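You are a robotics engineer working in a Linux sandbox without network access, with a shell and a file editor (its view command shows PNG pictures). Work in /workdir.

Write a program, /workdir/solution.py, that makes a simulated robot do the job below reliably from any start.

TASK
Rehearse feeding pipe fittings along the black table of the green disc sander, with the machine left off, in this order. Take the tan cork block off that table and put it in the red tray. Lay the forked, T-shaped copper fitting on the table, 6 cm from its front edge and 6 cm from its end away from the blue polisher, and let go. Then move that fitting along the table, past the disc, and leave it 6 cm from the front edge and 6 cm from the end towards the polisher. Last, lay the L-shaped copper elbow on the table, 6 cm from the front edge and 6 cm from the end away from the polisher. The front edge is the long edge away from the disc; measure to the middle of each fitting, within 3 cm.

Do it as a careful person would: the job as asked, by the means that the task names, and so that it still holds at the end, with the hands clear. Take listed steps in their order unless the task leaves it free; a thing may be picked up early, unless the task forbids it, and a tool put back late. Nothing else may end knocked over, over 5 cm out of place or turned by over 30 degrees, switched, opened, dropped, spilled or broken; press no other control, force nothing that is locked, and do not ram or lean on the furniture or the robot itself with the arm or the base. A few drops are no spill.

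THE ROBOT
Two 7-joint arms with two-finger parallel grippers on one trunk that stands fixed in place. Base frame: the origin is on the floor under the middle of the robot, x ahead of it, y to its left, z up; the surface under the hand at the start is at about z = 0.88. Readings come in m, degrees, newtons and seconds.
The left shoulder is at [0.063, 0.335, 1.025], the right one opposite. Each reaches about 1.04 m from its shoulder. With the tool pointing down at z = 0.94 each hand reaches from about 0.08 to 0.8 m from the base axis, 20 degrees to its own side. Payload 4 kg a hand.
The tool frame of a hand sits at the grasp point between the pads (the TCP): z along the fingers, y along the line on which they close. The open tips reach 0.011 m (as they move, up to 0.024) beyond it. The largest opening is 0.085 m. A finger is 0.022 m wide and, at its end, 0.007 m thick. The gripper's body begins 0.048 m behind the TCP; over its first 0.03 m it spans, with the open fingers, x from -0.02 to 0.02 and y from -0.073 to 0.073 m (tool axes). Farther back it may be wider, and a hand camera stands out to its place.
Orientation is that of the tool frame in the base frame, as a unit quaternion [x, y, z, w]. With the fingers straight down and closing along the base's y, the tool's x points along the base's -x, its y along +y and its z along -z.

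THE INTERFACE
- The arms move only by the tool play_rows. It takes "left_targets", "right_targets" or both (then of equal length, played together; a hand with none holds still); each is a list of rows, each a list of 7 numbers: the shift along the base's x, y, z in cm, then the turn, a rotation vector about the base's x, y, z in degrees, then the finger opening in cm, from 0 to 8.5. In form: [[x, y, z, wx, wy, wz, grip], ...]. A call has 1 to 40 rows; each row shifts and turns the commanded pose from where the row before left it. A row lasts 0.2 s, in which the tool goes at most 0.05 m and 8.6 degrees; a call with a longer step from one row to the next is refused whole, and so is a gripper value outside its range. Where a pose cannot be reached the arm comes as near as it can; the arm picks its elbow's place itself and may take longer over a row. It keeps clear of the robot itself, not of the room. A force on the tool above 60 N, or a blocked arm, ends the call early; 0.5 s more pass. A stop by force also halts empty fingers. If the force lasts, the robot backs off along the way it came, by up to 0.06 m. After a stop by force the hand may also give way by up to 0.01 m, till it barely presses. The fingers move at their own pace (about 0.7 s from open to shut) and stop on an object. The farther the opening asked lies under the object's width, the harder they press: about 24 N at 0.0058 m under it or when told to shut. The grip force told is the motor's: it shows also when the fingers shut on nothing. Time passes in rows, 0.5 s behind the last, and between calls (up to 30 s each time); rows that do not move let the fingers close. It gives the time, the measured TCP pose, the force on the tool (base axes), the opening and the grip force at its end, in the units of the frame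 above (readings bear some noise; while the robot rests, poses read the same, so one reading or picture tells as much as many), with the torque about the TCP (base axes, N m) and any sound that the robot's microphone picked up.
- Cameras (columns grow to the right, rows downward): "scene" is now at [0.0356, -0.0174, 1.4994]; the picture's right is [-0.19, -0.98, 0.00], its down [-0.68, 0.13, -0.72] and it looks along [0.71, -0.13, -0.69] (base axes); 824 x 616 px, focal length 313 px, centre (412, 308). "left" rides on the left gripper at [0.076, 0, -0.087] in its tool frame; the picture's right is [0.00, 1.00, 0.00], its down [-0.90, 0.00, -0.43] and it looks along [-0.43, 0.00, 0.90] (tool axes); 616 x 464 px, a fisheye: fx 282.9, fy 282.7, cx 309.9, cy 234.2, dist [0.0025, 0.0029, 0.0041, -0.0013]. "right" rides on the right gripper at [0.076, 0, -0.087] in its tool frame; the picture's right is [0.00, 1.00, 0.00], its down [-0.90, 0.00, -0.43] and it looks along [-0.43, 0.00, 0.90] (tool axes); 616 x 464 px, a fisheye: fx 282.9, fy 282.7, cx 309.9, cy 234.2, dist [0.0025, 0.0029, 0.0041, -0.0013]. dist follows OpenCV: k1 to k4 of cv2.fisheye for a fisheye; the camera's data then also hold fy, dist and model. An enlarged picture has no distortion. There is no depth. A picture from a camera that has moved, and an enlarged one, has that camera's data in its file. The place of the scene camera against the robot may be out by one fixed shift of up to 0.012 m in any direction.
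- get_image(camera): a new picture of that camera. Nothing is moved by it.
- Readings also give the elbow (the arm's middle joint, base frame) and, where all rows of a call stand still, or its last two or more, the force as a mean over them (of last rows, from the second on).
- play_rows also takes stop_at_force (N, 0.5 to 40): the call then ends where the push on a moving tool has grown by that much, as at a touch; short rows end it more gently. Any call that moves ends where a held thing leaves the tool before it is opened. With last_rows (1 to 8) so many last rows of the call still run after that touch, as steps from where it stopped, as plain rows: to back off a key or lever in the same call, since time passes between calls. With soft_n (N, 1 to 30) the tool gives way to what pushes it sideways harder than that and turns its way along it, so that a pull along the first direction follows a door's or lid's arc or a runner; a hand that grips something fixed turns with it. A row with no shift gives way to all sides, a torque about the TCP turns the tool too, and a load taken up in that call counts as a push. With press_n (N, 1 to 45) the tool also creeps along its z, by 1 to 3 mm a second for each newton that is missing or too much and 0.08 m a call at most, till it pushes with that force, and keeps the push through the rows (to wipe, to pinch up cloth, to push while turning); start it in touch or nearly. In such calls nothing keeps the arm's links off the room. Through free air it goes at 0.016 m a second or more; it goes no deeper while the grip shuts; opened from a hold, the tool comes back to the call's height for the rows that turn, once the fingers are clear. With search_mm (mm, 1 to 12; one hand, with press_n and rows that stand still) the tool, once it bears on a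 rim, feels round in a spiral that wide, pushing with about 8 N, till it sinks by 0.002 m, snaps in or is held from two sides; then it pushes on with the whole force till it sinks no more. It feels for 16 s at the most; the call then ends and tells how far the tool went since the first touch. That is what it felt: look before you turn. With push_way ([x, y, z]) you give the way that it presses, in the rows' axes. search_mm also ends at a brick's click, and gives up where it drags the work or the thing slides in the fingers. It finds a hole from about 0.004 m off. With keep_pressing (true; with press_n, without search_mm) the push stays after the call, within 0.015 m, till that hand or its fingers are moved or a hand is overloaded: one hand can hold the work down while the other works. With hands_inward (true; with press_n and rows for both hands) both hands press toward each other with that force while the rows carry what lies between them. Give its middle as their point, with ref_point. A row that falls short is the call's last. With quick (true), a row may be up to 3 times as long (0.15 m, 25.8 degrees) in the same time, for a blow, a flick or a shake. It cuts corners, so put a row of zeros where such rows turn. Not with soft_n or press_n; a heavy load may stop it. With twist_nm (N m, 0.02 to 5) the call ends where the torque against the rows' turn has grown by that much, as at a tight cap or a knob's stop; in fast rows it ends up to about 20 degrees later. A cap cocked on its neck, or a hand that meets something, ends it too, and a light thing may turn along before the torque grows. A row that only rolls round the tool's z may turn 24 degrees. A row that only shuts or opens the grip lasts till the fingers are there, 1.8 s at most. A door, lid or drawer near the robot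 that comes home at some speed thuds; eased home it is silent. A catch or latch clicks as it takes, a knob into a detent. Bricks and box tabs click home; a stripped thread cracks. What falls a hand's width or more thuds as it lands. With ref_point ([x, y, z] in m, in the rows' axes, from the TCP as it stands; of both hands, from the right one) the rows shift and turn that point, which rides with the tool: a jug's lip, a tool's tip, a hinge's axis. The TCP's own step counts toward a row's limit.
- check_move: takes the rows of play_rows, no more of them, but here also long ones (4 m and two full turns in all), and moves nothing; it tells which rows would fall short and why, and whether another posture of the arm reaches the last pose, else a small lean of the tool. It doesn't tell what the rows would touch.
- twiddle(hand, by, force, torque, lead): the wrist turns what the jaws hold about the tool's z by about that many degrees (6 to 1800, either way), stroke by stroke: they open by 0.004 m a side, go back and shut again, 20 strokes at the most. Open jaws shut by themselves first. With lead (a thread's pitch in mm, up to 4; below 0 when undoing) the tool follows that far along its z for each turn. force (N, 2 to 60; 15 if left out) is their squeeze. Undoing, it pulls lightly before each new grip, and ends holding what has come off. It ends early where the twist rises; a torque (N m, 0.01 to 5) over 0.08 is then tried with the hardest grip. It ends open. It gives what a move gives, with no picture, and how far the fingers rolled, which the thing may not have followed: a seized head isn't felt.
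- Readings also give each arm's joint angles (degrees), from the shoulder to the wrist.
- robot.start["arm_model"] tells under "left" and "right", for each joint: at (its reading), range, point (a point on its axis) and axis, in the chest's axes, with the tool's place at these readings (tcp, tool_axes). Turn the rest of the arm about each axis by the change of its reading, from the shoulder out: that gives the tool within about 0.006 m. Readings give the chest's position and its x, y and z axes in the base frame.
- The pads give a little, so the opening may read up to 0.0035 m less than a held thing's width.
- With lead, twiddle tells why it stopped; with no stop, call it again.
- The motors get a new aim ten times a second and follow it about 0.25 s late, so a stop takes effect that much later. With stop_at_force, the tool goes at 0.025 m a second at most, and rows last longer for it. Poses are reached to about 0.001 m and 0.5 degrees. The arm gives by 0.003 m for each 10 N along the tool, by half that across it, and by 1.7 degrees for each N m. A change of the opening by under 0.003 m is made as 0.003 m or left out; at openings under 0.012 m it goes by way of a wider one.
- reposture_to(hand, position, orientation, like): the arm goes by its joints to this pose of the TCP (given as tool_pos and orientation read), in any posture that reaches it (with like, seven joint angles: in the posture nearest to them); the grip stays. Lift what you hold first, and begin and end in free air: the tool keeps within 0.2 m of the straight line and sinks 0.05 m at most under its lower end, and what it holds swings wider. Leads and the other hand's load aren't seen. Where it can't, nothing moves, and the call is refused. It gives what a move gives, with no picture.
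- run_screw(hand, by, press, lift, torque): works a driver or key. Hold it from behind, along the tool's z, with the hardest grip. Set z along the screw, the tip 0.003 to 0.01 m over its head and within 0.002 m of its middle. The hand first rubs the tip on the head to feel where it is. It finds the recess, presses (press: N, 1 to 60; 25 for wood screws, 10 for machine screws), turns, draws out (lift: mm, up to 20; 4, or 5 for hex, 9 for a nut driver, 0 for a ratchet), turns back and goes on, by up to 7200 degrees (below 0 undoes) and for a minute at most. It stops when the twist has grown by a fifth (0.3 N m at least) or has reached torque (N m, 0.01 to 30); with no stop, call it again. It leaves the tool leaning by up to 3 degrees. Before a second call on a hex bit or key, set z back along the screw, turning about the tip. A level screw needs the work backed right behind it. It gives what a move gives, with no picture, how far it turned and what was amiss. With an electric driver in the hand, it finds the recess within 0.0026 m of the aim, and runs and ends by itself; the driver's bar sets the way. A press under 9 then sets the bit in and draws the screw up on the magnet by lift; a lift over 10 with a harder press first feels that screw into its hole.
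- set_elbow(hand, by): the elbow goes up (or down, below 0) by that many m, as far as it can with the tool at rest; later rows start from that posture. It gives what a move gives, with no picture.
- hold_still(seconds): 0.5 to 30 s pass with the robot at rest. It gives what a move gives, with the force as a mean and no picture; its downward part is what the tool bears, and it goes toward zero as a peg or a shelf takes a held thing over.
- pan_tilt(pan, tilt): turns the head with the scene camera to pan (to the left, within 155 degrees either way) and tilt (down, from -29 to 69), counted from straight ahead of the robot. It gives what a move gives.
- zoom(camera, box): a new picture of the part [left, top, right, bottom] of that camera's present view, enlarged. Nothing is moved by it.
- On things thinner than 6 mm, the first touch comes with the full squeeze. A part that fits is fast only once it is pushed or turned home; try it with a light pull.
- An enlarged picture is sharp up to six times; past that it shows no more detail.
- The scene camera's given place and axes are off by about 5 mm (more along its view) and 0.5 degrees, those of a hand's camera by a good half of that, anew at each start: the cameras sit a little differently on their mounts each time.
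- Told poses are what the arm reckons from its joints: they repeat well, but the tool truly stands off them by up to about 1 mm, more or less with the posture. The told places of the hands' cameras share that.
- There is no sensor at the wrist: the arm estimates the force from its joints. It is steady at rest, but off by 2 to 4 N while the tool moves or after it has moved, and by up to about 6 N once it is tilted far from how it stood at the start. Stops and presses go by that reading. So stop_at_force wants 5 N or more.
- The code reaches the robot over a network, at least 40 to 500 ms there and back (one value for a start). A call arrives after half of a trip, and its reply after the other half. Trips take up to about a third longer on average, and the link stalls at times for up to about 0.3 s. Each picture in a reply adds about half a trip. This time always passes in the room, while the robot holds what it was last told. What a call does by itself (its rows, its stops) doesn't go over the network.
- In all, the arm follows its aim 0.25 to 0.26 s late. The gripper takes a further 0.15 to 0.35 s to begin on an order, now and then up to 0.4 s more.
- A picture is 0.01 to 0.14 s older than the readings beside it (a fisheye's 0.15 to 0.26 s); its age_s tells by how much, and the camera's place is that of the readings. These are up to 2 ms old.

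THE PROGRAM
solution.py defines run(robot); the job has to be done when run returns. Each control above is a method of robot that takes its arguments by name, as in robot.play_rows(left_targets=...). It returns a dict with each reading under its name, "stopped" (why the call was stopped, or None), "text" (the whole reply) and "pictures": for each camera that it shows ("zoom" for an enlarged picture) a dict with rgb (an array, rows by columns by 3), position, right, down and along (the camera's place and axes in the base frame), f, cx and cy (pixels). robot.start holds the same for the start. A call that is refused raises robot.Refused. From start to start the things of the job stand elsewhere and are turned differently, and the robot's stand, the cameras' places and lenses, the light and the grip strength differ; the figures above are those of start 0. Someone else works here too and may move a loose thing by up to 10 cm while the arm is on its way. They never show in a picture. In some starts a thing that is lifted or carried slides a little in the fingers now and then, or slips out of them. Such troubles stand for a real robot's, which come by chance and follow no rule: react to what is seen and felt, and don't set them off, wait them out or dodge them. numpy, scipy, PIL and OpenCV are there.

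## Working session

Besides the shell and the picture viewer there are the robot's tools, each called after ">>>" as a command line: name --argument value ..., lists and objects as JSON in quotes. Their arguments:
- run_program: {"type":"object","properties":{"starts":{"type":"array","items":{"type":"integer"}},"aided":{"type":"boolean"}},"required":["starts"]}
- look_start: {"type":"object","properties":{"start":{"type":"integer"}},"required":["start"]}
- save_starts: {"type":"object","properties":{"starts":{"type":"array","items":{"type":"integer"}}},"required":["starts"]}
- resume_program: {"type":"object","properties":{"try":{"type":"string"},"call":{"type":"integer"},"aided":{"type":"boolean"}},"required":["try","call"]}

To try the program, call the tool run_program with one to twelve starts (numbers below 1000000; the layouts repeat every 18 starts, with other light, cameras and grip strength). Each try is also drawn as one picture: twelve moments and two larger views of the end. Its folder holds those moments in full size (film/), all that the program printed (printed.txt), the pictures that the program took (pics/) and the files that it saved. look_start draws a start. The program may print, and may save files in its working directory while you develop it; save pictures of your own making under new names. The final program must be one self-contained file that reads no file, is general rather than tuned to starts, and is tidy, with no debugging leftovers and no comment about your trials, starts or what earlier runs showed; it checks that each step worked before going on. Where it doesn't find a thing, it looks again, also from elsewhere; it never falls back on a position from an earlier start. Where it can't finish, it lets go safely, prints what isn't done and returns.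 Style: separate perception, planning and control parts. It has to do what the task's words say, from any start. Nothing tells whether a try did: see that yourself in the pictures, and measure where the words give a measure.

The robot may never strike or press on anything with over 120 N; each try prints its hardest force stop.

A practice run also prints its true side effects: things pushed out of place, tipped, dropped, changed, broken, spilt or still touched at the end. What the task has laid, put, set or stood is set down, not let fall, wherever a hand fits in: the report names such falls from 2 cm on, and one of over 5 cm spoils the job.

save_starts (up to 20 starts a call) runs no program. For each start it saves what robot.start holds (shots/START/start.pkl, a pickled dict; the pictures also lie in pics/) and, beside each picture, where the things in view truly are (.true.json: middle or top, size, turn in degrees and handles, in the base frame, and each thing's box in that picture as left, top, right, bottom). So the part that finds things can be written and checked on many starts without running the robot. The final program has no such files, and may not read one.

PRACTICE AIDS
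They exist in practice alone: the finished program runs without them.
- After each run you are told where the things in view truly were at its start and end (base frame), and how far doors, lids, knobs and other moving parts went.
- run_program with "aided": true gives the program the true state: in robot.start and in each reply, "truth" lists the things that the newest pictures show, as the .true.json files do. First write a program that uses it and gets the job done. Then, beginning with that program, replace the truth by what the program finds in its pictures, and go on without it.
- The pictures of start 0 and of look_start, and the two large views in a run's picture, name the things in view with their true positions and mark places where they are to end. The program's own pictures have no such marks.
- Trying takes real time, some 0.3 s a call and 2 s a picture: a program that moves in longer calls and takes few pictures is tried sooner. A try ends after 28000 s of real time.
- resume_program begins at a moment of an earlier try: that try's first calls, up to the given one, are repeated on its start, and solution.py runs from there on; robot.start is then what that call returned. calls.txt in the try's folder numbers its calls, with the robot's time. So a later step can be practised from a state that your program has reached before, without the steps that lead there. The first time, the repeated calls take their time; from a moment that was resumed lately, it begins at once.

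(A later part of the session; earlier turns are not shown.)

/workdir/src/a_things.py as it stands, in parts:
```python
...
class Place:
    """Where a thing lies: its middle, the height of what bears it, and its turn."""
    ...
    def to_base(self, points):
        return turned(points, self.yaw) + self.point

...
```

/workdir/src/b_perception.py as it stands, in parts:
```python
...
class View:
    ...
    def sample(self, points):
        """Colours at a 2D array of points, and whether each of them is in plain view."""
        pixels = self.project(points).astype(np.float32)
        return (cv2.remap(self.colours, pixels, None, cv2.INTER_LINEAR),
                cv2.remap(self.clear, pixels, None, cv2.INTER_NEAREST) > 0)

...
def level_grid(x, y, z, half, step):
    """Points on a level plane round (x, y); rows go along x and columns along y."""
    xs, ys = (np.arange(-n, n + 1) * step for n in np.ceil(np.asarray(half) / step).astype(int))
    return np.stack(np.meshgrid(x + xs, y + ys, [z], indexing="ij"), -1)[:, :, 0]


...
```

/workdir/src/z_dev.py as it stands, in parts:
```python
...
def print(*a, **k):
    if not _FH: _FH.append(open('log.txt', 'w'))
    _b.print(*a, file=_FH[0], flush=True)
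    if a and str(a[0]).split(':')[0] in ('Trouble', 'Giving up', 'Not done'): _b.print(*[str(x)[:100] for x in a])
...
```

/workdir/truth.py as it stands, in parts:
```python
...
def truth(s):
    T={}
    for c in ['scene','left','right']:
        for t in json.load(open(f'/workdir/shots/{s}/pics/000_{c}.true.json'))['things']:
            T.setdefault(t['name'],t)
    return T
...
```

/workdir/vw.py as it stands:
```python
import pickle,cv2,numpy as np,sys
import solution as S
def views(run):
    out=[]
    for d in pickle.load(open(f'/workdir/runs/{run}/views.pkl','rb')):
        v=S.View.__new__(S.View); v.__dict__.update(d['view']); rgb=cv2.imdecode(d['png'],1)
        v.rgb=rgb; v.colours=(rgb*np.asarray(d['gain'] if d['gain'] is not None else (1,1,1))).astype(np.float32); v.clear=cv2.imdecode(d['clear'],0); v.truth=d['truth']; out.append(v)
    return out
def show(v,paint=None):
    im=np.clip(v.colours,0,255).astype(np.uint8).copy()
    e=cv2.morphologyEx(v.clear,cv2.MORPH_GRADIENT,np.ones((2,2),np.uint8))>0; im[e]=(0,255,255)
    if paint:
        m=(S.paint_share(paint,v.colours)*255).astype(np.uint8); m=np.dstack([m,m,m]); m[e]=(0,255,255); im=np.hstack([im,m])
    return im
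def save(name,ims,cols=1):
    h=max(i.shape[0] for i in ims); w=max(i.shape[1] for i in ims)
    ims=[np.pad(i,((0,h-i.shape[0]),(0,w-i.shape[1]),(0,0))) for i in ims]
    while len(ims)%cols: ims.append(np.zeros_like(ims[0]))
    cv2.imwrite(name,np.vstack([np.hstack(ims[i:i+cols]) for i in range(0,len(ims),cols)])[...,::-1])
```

View /tmp/a.png

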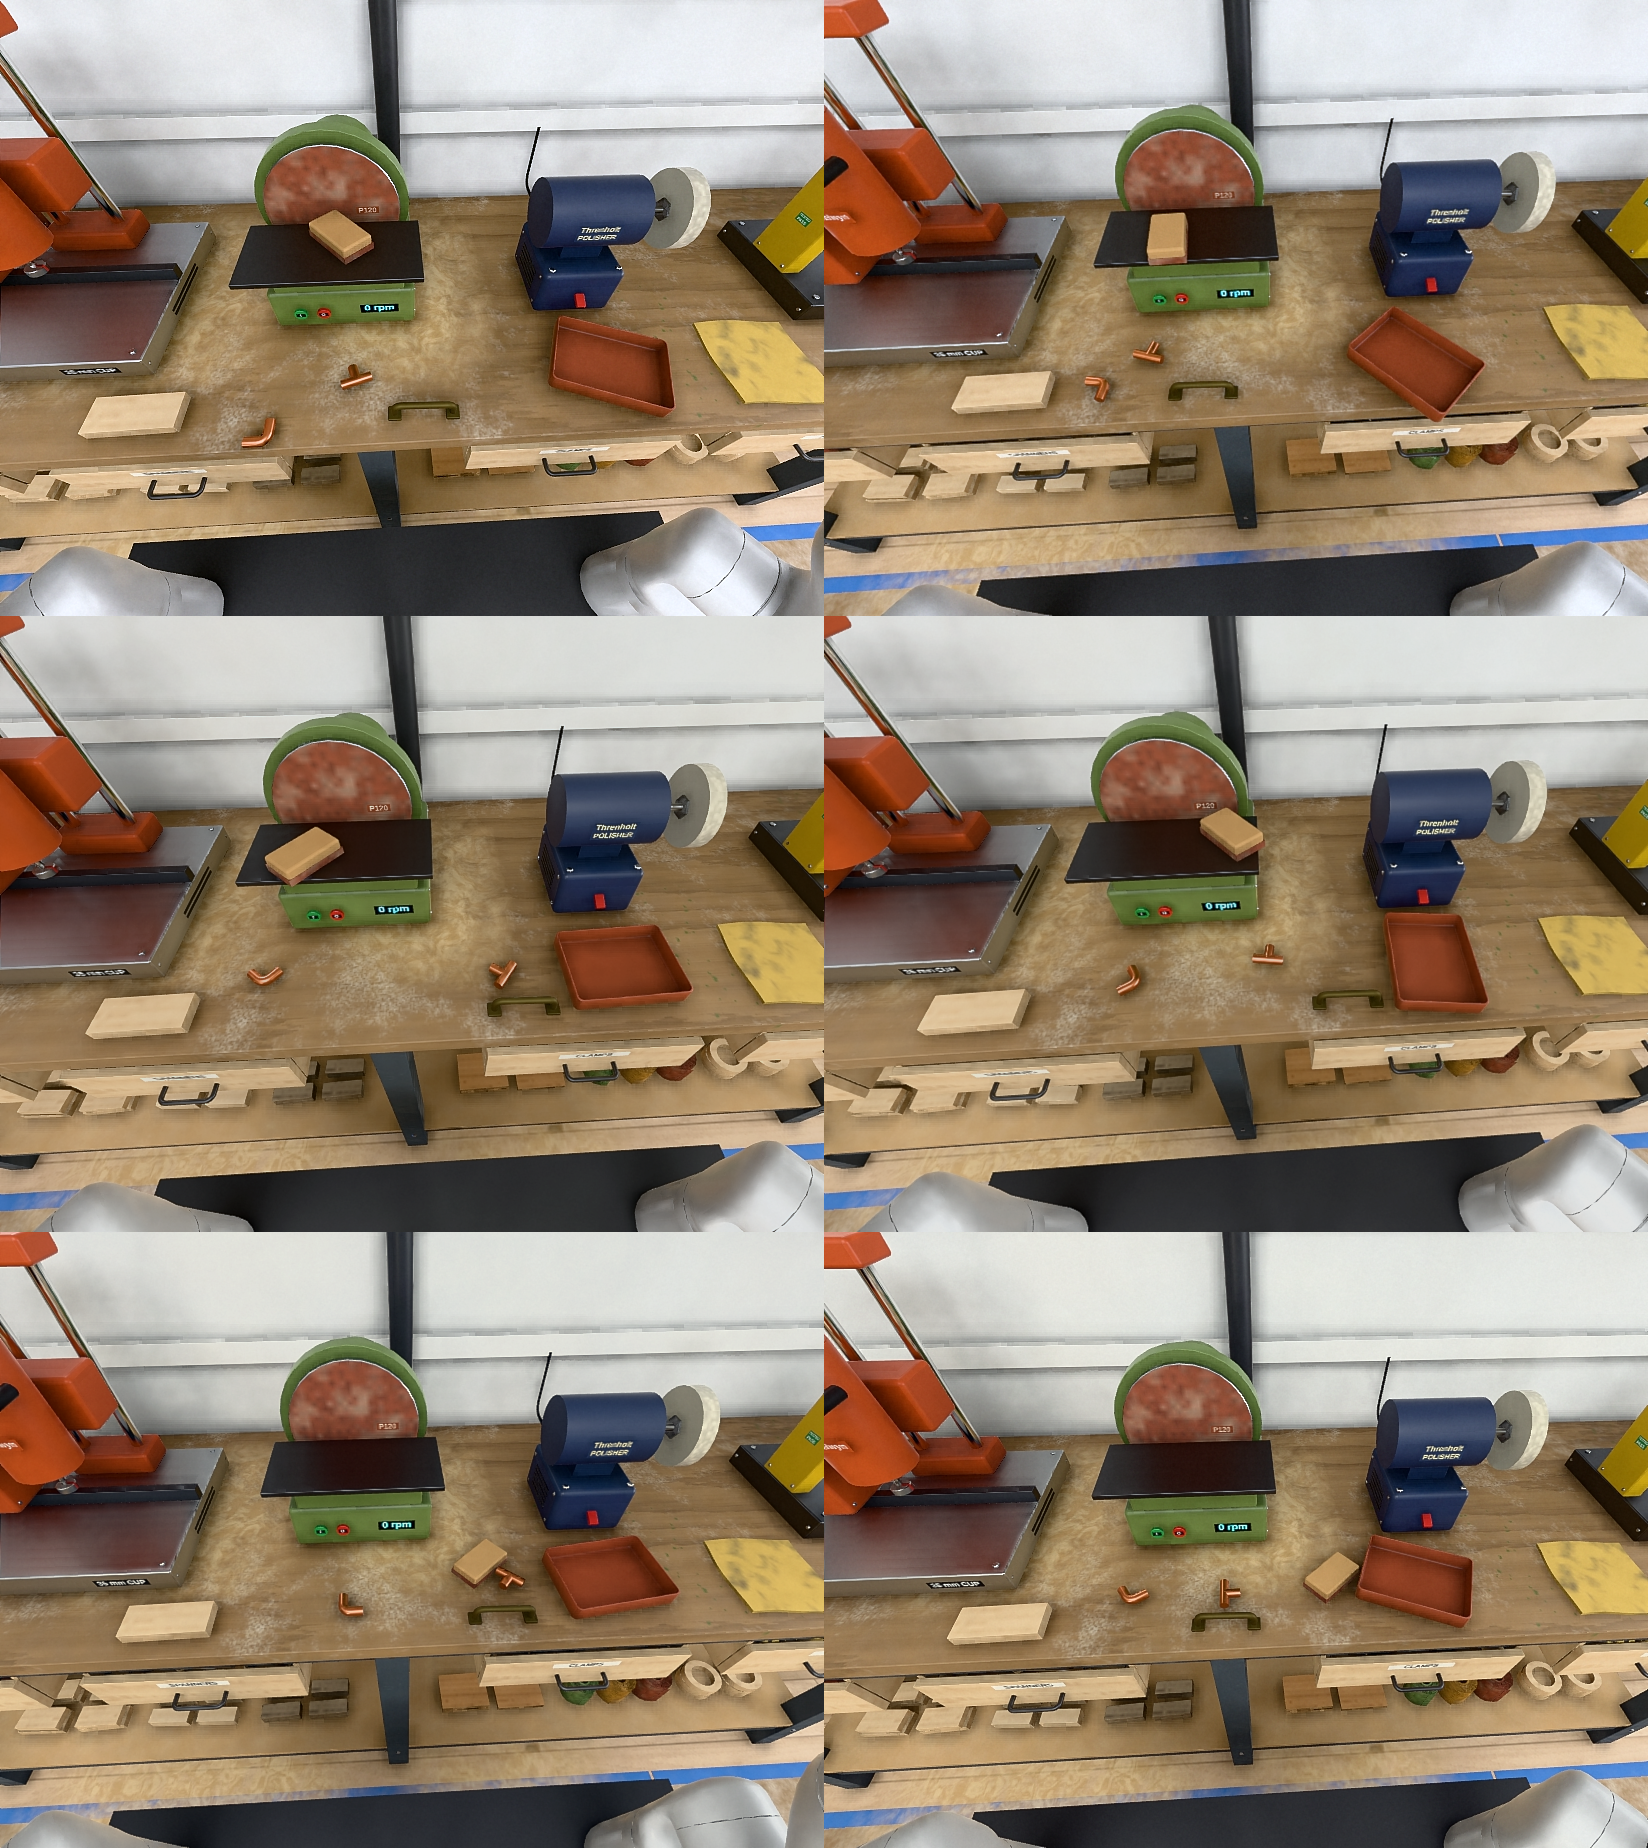

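```bash
cd /workdir; python3 - <<'E'
from vw import *
ims=[]
for s in range(112,116):
    V=views(f'012_start{s}'); Z=[v for v in V if v.fisheye is None and v.focal[0]>330]
    print(s,Z[2].truth.get('cork sanding block'))
    ims.append(show(Z[2])[200:480])
save('/tmp/a.png',ims,2)
E
grep SEE runs/012_start112/log.txt | sed -n 9,24p | cut -c1-140
```

```text
112 {'name': 'cork sanding block', 'centre': [0.462, -0.23, 0.894], 'size': [0.1, 0.058, 0.028], 'yaw': 63.0, 'tilt': 0, 'foot_top_z': [0.88, 0.908]}
113 {'name': 'cork sanding block', 'centre': [0.479, 0.03, 0.894], 'size': [0.1, 0.058, 0.028], 'yaw': 176.0, 'tilt': 0, 'foot_top_z': [0.88, 0.908]}
114 {'name': 'cork sanding block', 'centre': [0.561, 0.139, 1.116], 'size': [0.1, 0.058, 0.028], 'yaw': 138.0, 'tilt': 0, 'foot_top_z': [1.102, 1.13]}
115 {'name': 'cork sanding block', 'centre': [0.573, 0.042, 1.115], 'size': [0.1, 0.058, 0.028], 'yaw': 38.0, 'tilt': 0, 'foot_top_z': [1.101, 1.129]}
    SEE hand cork block z1.080 (0.535 0.085 41) score 0.95 err 0 -0 yaw 0 (true [0.535, 0.085, 1.094] tilt 0)
    SEE head red tray z0.880 (0.381 -0.393 68) score 0.93 err 1 0 yaw -1 (true [0.38, -0.393, 0.897] tilt 0)
    SEE head cork block z0.880 (0.720 0.417 88) score 0.43 err 258 647 yaw 25 (true [0.462, -0.23, 0.894] tilt 0)
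    SEE head cork block z1.080 (0.593 0.021 88) score 0.24 err 131 251 yaw 25 (true [0.462, -0.23, 0.894] tilt 0)
    SEE head copper tee z0.880 (0.384 0.077 289) score 0.87 err 0 0 yaw 1 (true [0.384, 0.077, 0.889] tilt 0)
    SEE head copper tee z1.080 (0.579 -0.005 90) score 0.16 err 195 -82 yaw 162 (true [0.384, 0.077, 0.889] tilt 0)
    SEE head copper elbow z0.880 (0.284 0.228 270) score 0.94 err 1 2 yaw 0 (true [0.283, 0.226, 0.889] tilt 0)
    SEE head copper elbow z1.080 (0.517 0.247 129) score 0.19 err 234 21 yaw -141 (true [0.283, 0.226, 0.889] tilt 0)
    SEE hand cork block z0.880 (0.435 0.002 90) score 0.42 err -27 232 yaw 27 (true [0.462, -0.23, 0.894] tilt 0)
    SEE hand cork block z1.080 (0.593 0.065 94) score 0.15 err 131 295 yaw 31 (true [0.462, -0.23, 0.894] tilt 0)
    SEE hand cork block z0.880 (0.458 -0.229 64) score 0.43 err -4 1 yaw 1 (true [0.462, -0.23, 0.894] tilt 0)
    SEE hand cork block z1.080 (0.436 -0.049 -12) score 0.00 err -26 181 yaw -76 (true [0.462, -0.23, 0.894] tilt 0)
    SEE hand cork block z0.880 (0.597 0.416 -1) score 0.39 err 135 646 yaw -64 (true [0.462, -0.23, 0.894] tilt 0)
    SEE hand cork block z1.080 (0.436 -0.049 -12) score 0.00 err -26 181 yaw -76 (true [0.462, -0.23, 0.894] tilt 0)
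    SEE hand cork block z0.880 (0.292 -0.316 69) score 0.52 err -170 -86 yaw 6 (true [0.462, -0.23, 0.894] tilt 0)
    SEE hand cork block z1.080 (0.436 -0.049 -12) score 0.00 err -26 181 yaw -76 (true [0.462, -0.23, 0.894] tilt 0)
```

View /tmp/a.png

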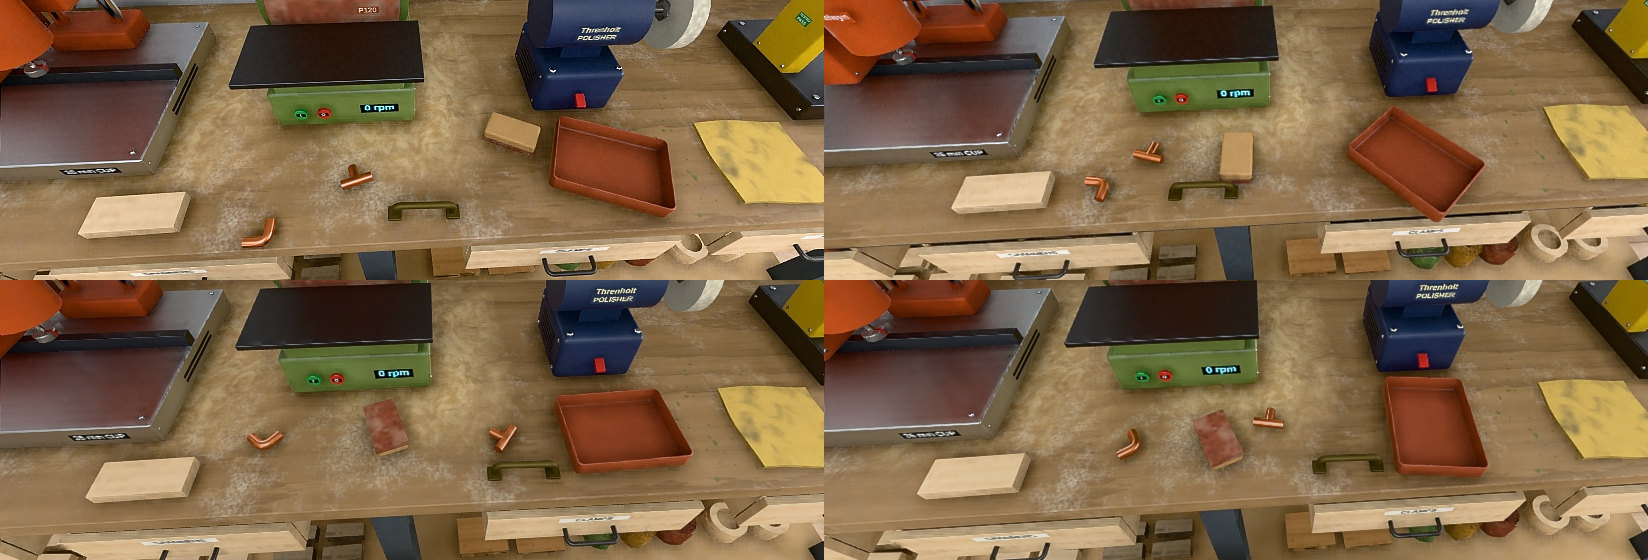

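```bash
cd /workdir; cat > t_col2.py <<'E'
from vw import *
import glob,os
np.set_printoptions(precision=2,suppress=True,linewidth=200)
def feats(c):
    r,g,b=np.moveaxis(c,-1,0); return np.stack([r,r-b,(r-b)/r*100,r-1.78*g+.78*b,(r-g)/r*100],-1)
for run in sorted(glob.glob('runs/011*'))+sorted(glob.glob('runs/010*')):
    V=views(os.path.basename(run)); out=[]
    for v in V[1:]:
        t=v.truth.get('cork sanding block'); tb=v.truth['sander table']['top']
        if not t or t['centre'][2]>0.95: continue
        P=S.Place(*t['centre'][:2],t['centre'][2]+.014,t['yaw']*S.DEG)
        c,cl=v.sample(P.to_base(S.level_grid(0,0,0,(.03,.014),.003)))
        if cl.mean()<.9: continue
        b,bl=v.sample(S.level_grid(tb[0]-.12,tb[1]-.1,.88,(.1,.15),.003))
        b=cv2.blur(b,(3,3)); fb=feats(b[bl]); 
        print(run[-3:],'hand' if v.fisheye is not None else 'head',np.median(feats(c[cl]),0).round(),'bench 50/90',np.percentile(fb,50,0).round(),np.percentile(fb,90,0).round())
        if v.fisheye is not None and out: break
        out.append(1)
E
python3 t_col2.py | awk '{k=$1 $2; if(!(k in s)){s[k]=1; print}}'; python3 t_col2.py | grep head | head -20
```

```text
100 hand [225. 109.  49.  -0.  21.] bench 50/90 [152.  62.  41.  -5.  16.] [194.  78.  45.  -3.  18.]
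101 hand [181.  94.  52.  -2.  22.] bench 50/90 [157.  65.  42.  -5.  16.] [178.  76.  64.   6.  30.]
102 hand [172.  86.  50.  -5.  20.] bench 50/90 [126.  65.  51.   1.  21.] [166.  86.  87.  42.  62.]
103 hand [194.  90.  46. -10.  17.] bench 50/90 [125.  68.  55.  12.  31.] [184.  90.  83.  43.  58.]
103 head [210.  94.  45.  -8.  17.] bench 50/90 [139.  71.  45.  -5.  17.] [187.  95.  83.  46.  58.]
103 head [210.  94.  45.  -8.  17.] bench 50/90 [139.  71.  45.  -5.  17.] [187.  95.  83.  46.  58.]Traceback (most recent call last):
  File "/workdir/t_col2.py", line 16, in <module>
    print(run[-3:],'hand' if v.fisheye is not None else 'head',np.median(feats(c[cl]),0).round(),'bench 50/90',np.percentile(fb,50,0).round(),np.percentile(fb,90,0).round())
                                                                                                               ~~~~~~~~~~~~~^^^^^^^^^
    return _quantile_unchecked(
        a, q, axis, out, overwrite_input, method, keepdims, weights)
    return _ureduce(a,
                    func=_quantile_ureduce_func,
    ...<5 lines>...
                    overwrite_input=overwrite_input,
                    method=method)
    r = func(a, **kwargs)
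    result = _quantile(arr,
                       quantiles=q,
    ...<2 lines>...
                       out=out,
                       weights=wgt)
    slices_having_nans = np.isnan(arr[-1, ...])
                                  ~~~^^^^^^^^^
IndexError: index -1 is out of bounds for axis 0 with size 0
Traceback (most recent call last):
  File "/workdir/t_col2.py", line 16, in <module>
    print(run[-3:],'hand' if v.fisheye is not None else 'head',np.median(feats(c[cl]),0).round(),'bench 50/90',np.percentile(fb,50,0).round(),np.percentile(fb,90,0).round())
                                                                                                               ~~~~~~~~~~~~~^^^^^^^^^
IndexError: index -1 is out of bounds for axis 0 with size 0
```

```bash
cd /workdir; python3 - <<'E' 2>&1 | tail -20
from vw import *
ims=[]
def fe(c):
    r,g,b=np.moveaxis(c,-1,0); return r-b, r-1.78*g+.78*b
for s,k in ((112,'h'),(113,'h'),(116,'h'),(114,'h'),(112,'f'),(117,'f'),(114,'f'),(113,'f')):
    V=views(f'012_start{s}')
    if k=='h': v=[v for v in V if v.fisheye is None and v.focal[0]>330][-1]
    else:
        P={112:(.462,-.23),117:(.502,-.161),114:(.46,.08),113:(.479,.03)}[s]
        F=[v for v in V[3:] if v.fisheye is not None and v.sample(np.array([[[*P,.9]]]))[1].all()]
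        v=min(F,key=lambda v:np.linalg.norm(v.origin-[*P,.9]))
    P={112:(.462,-.23),117:(.502,-.161),114:(.46,.08),113:(.479,.03),116:(.533,-.182)}[s]
    c,cl=v.sample(S.level_grid(*P,.908,(.12,.2),.0015)); c=c[::-1,::-1]
    rb,rd=fe(c)
    g=lambda m:np.repeat(np.clip(m,0,255).astype(np.uint8)[...,None],3,2)
    ims.append(np.hstack([np.clip(c,0,255).astype(np.uint8),g((rb-60)*5),g((rd+10)*5)]))
    print(s,k,c[75:85,128:138].reshape(-1,3).mean(0).round(),rb[75:85,128:138].mean().round(),rd[75:85,128:138].mean().round())
save('/tmp/a.png',ims,2)
E
```

```text
112 h [181. 141.  87.] 93.0 -2.0
113 h [188. 149.  94.] 94.0 -3.0
116 h [184. 145.  92.] 92.0 -2.0
114 h [130.  70.  47.] 83.0 41.0
112 f [202. 157.  98.] 104.0 0.0
117 f [220. 174. 114.] 107.0 -2.0
114 f [115.  59.  35.] 80.0 37.0
113 f [190. 148.  92.] 98.0 -3.0
```

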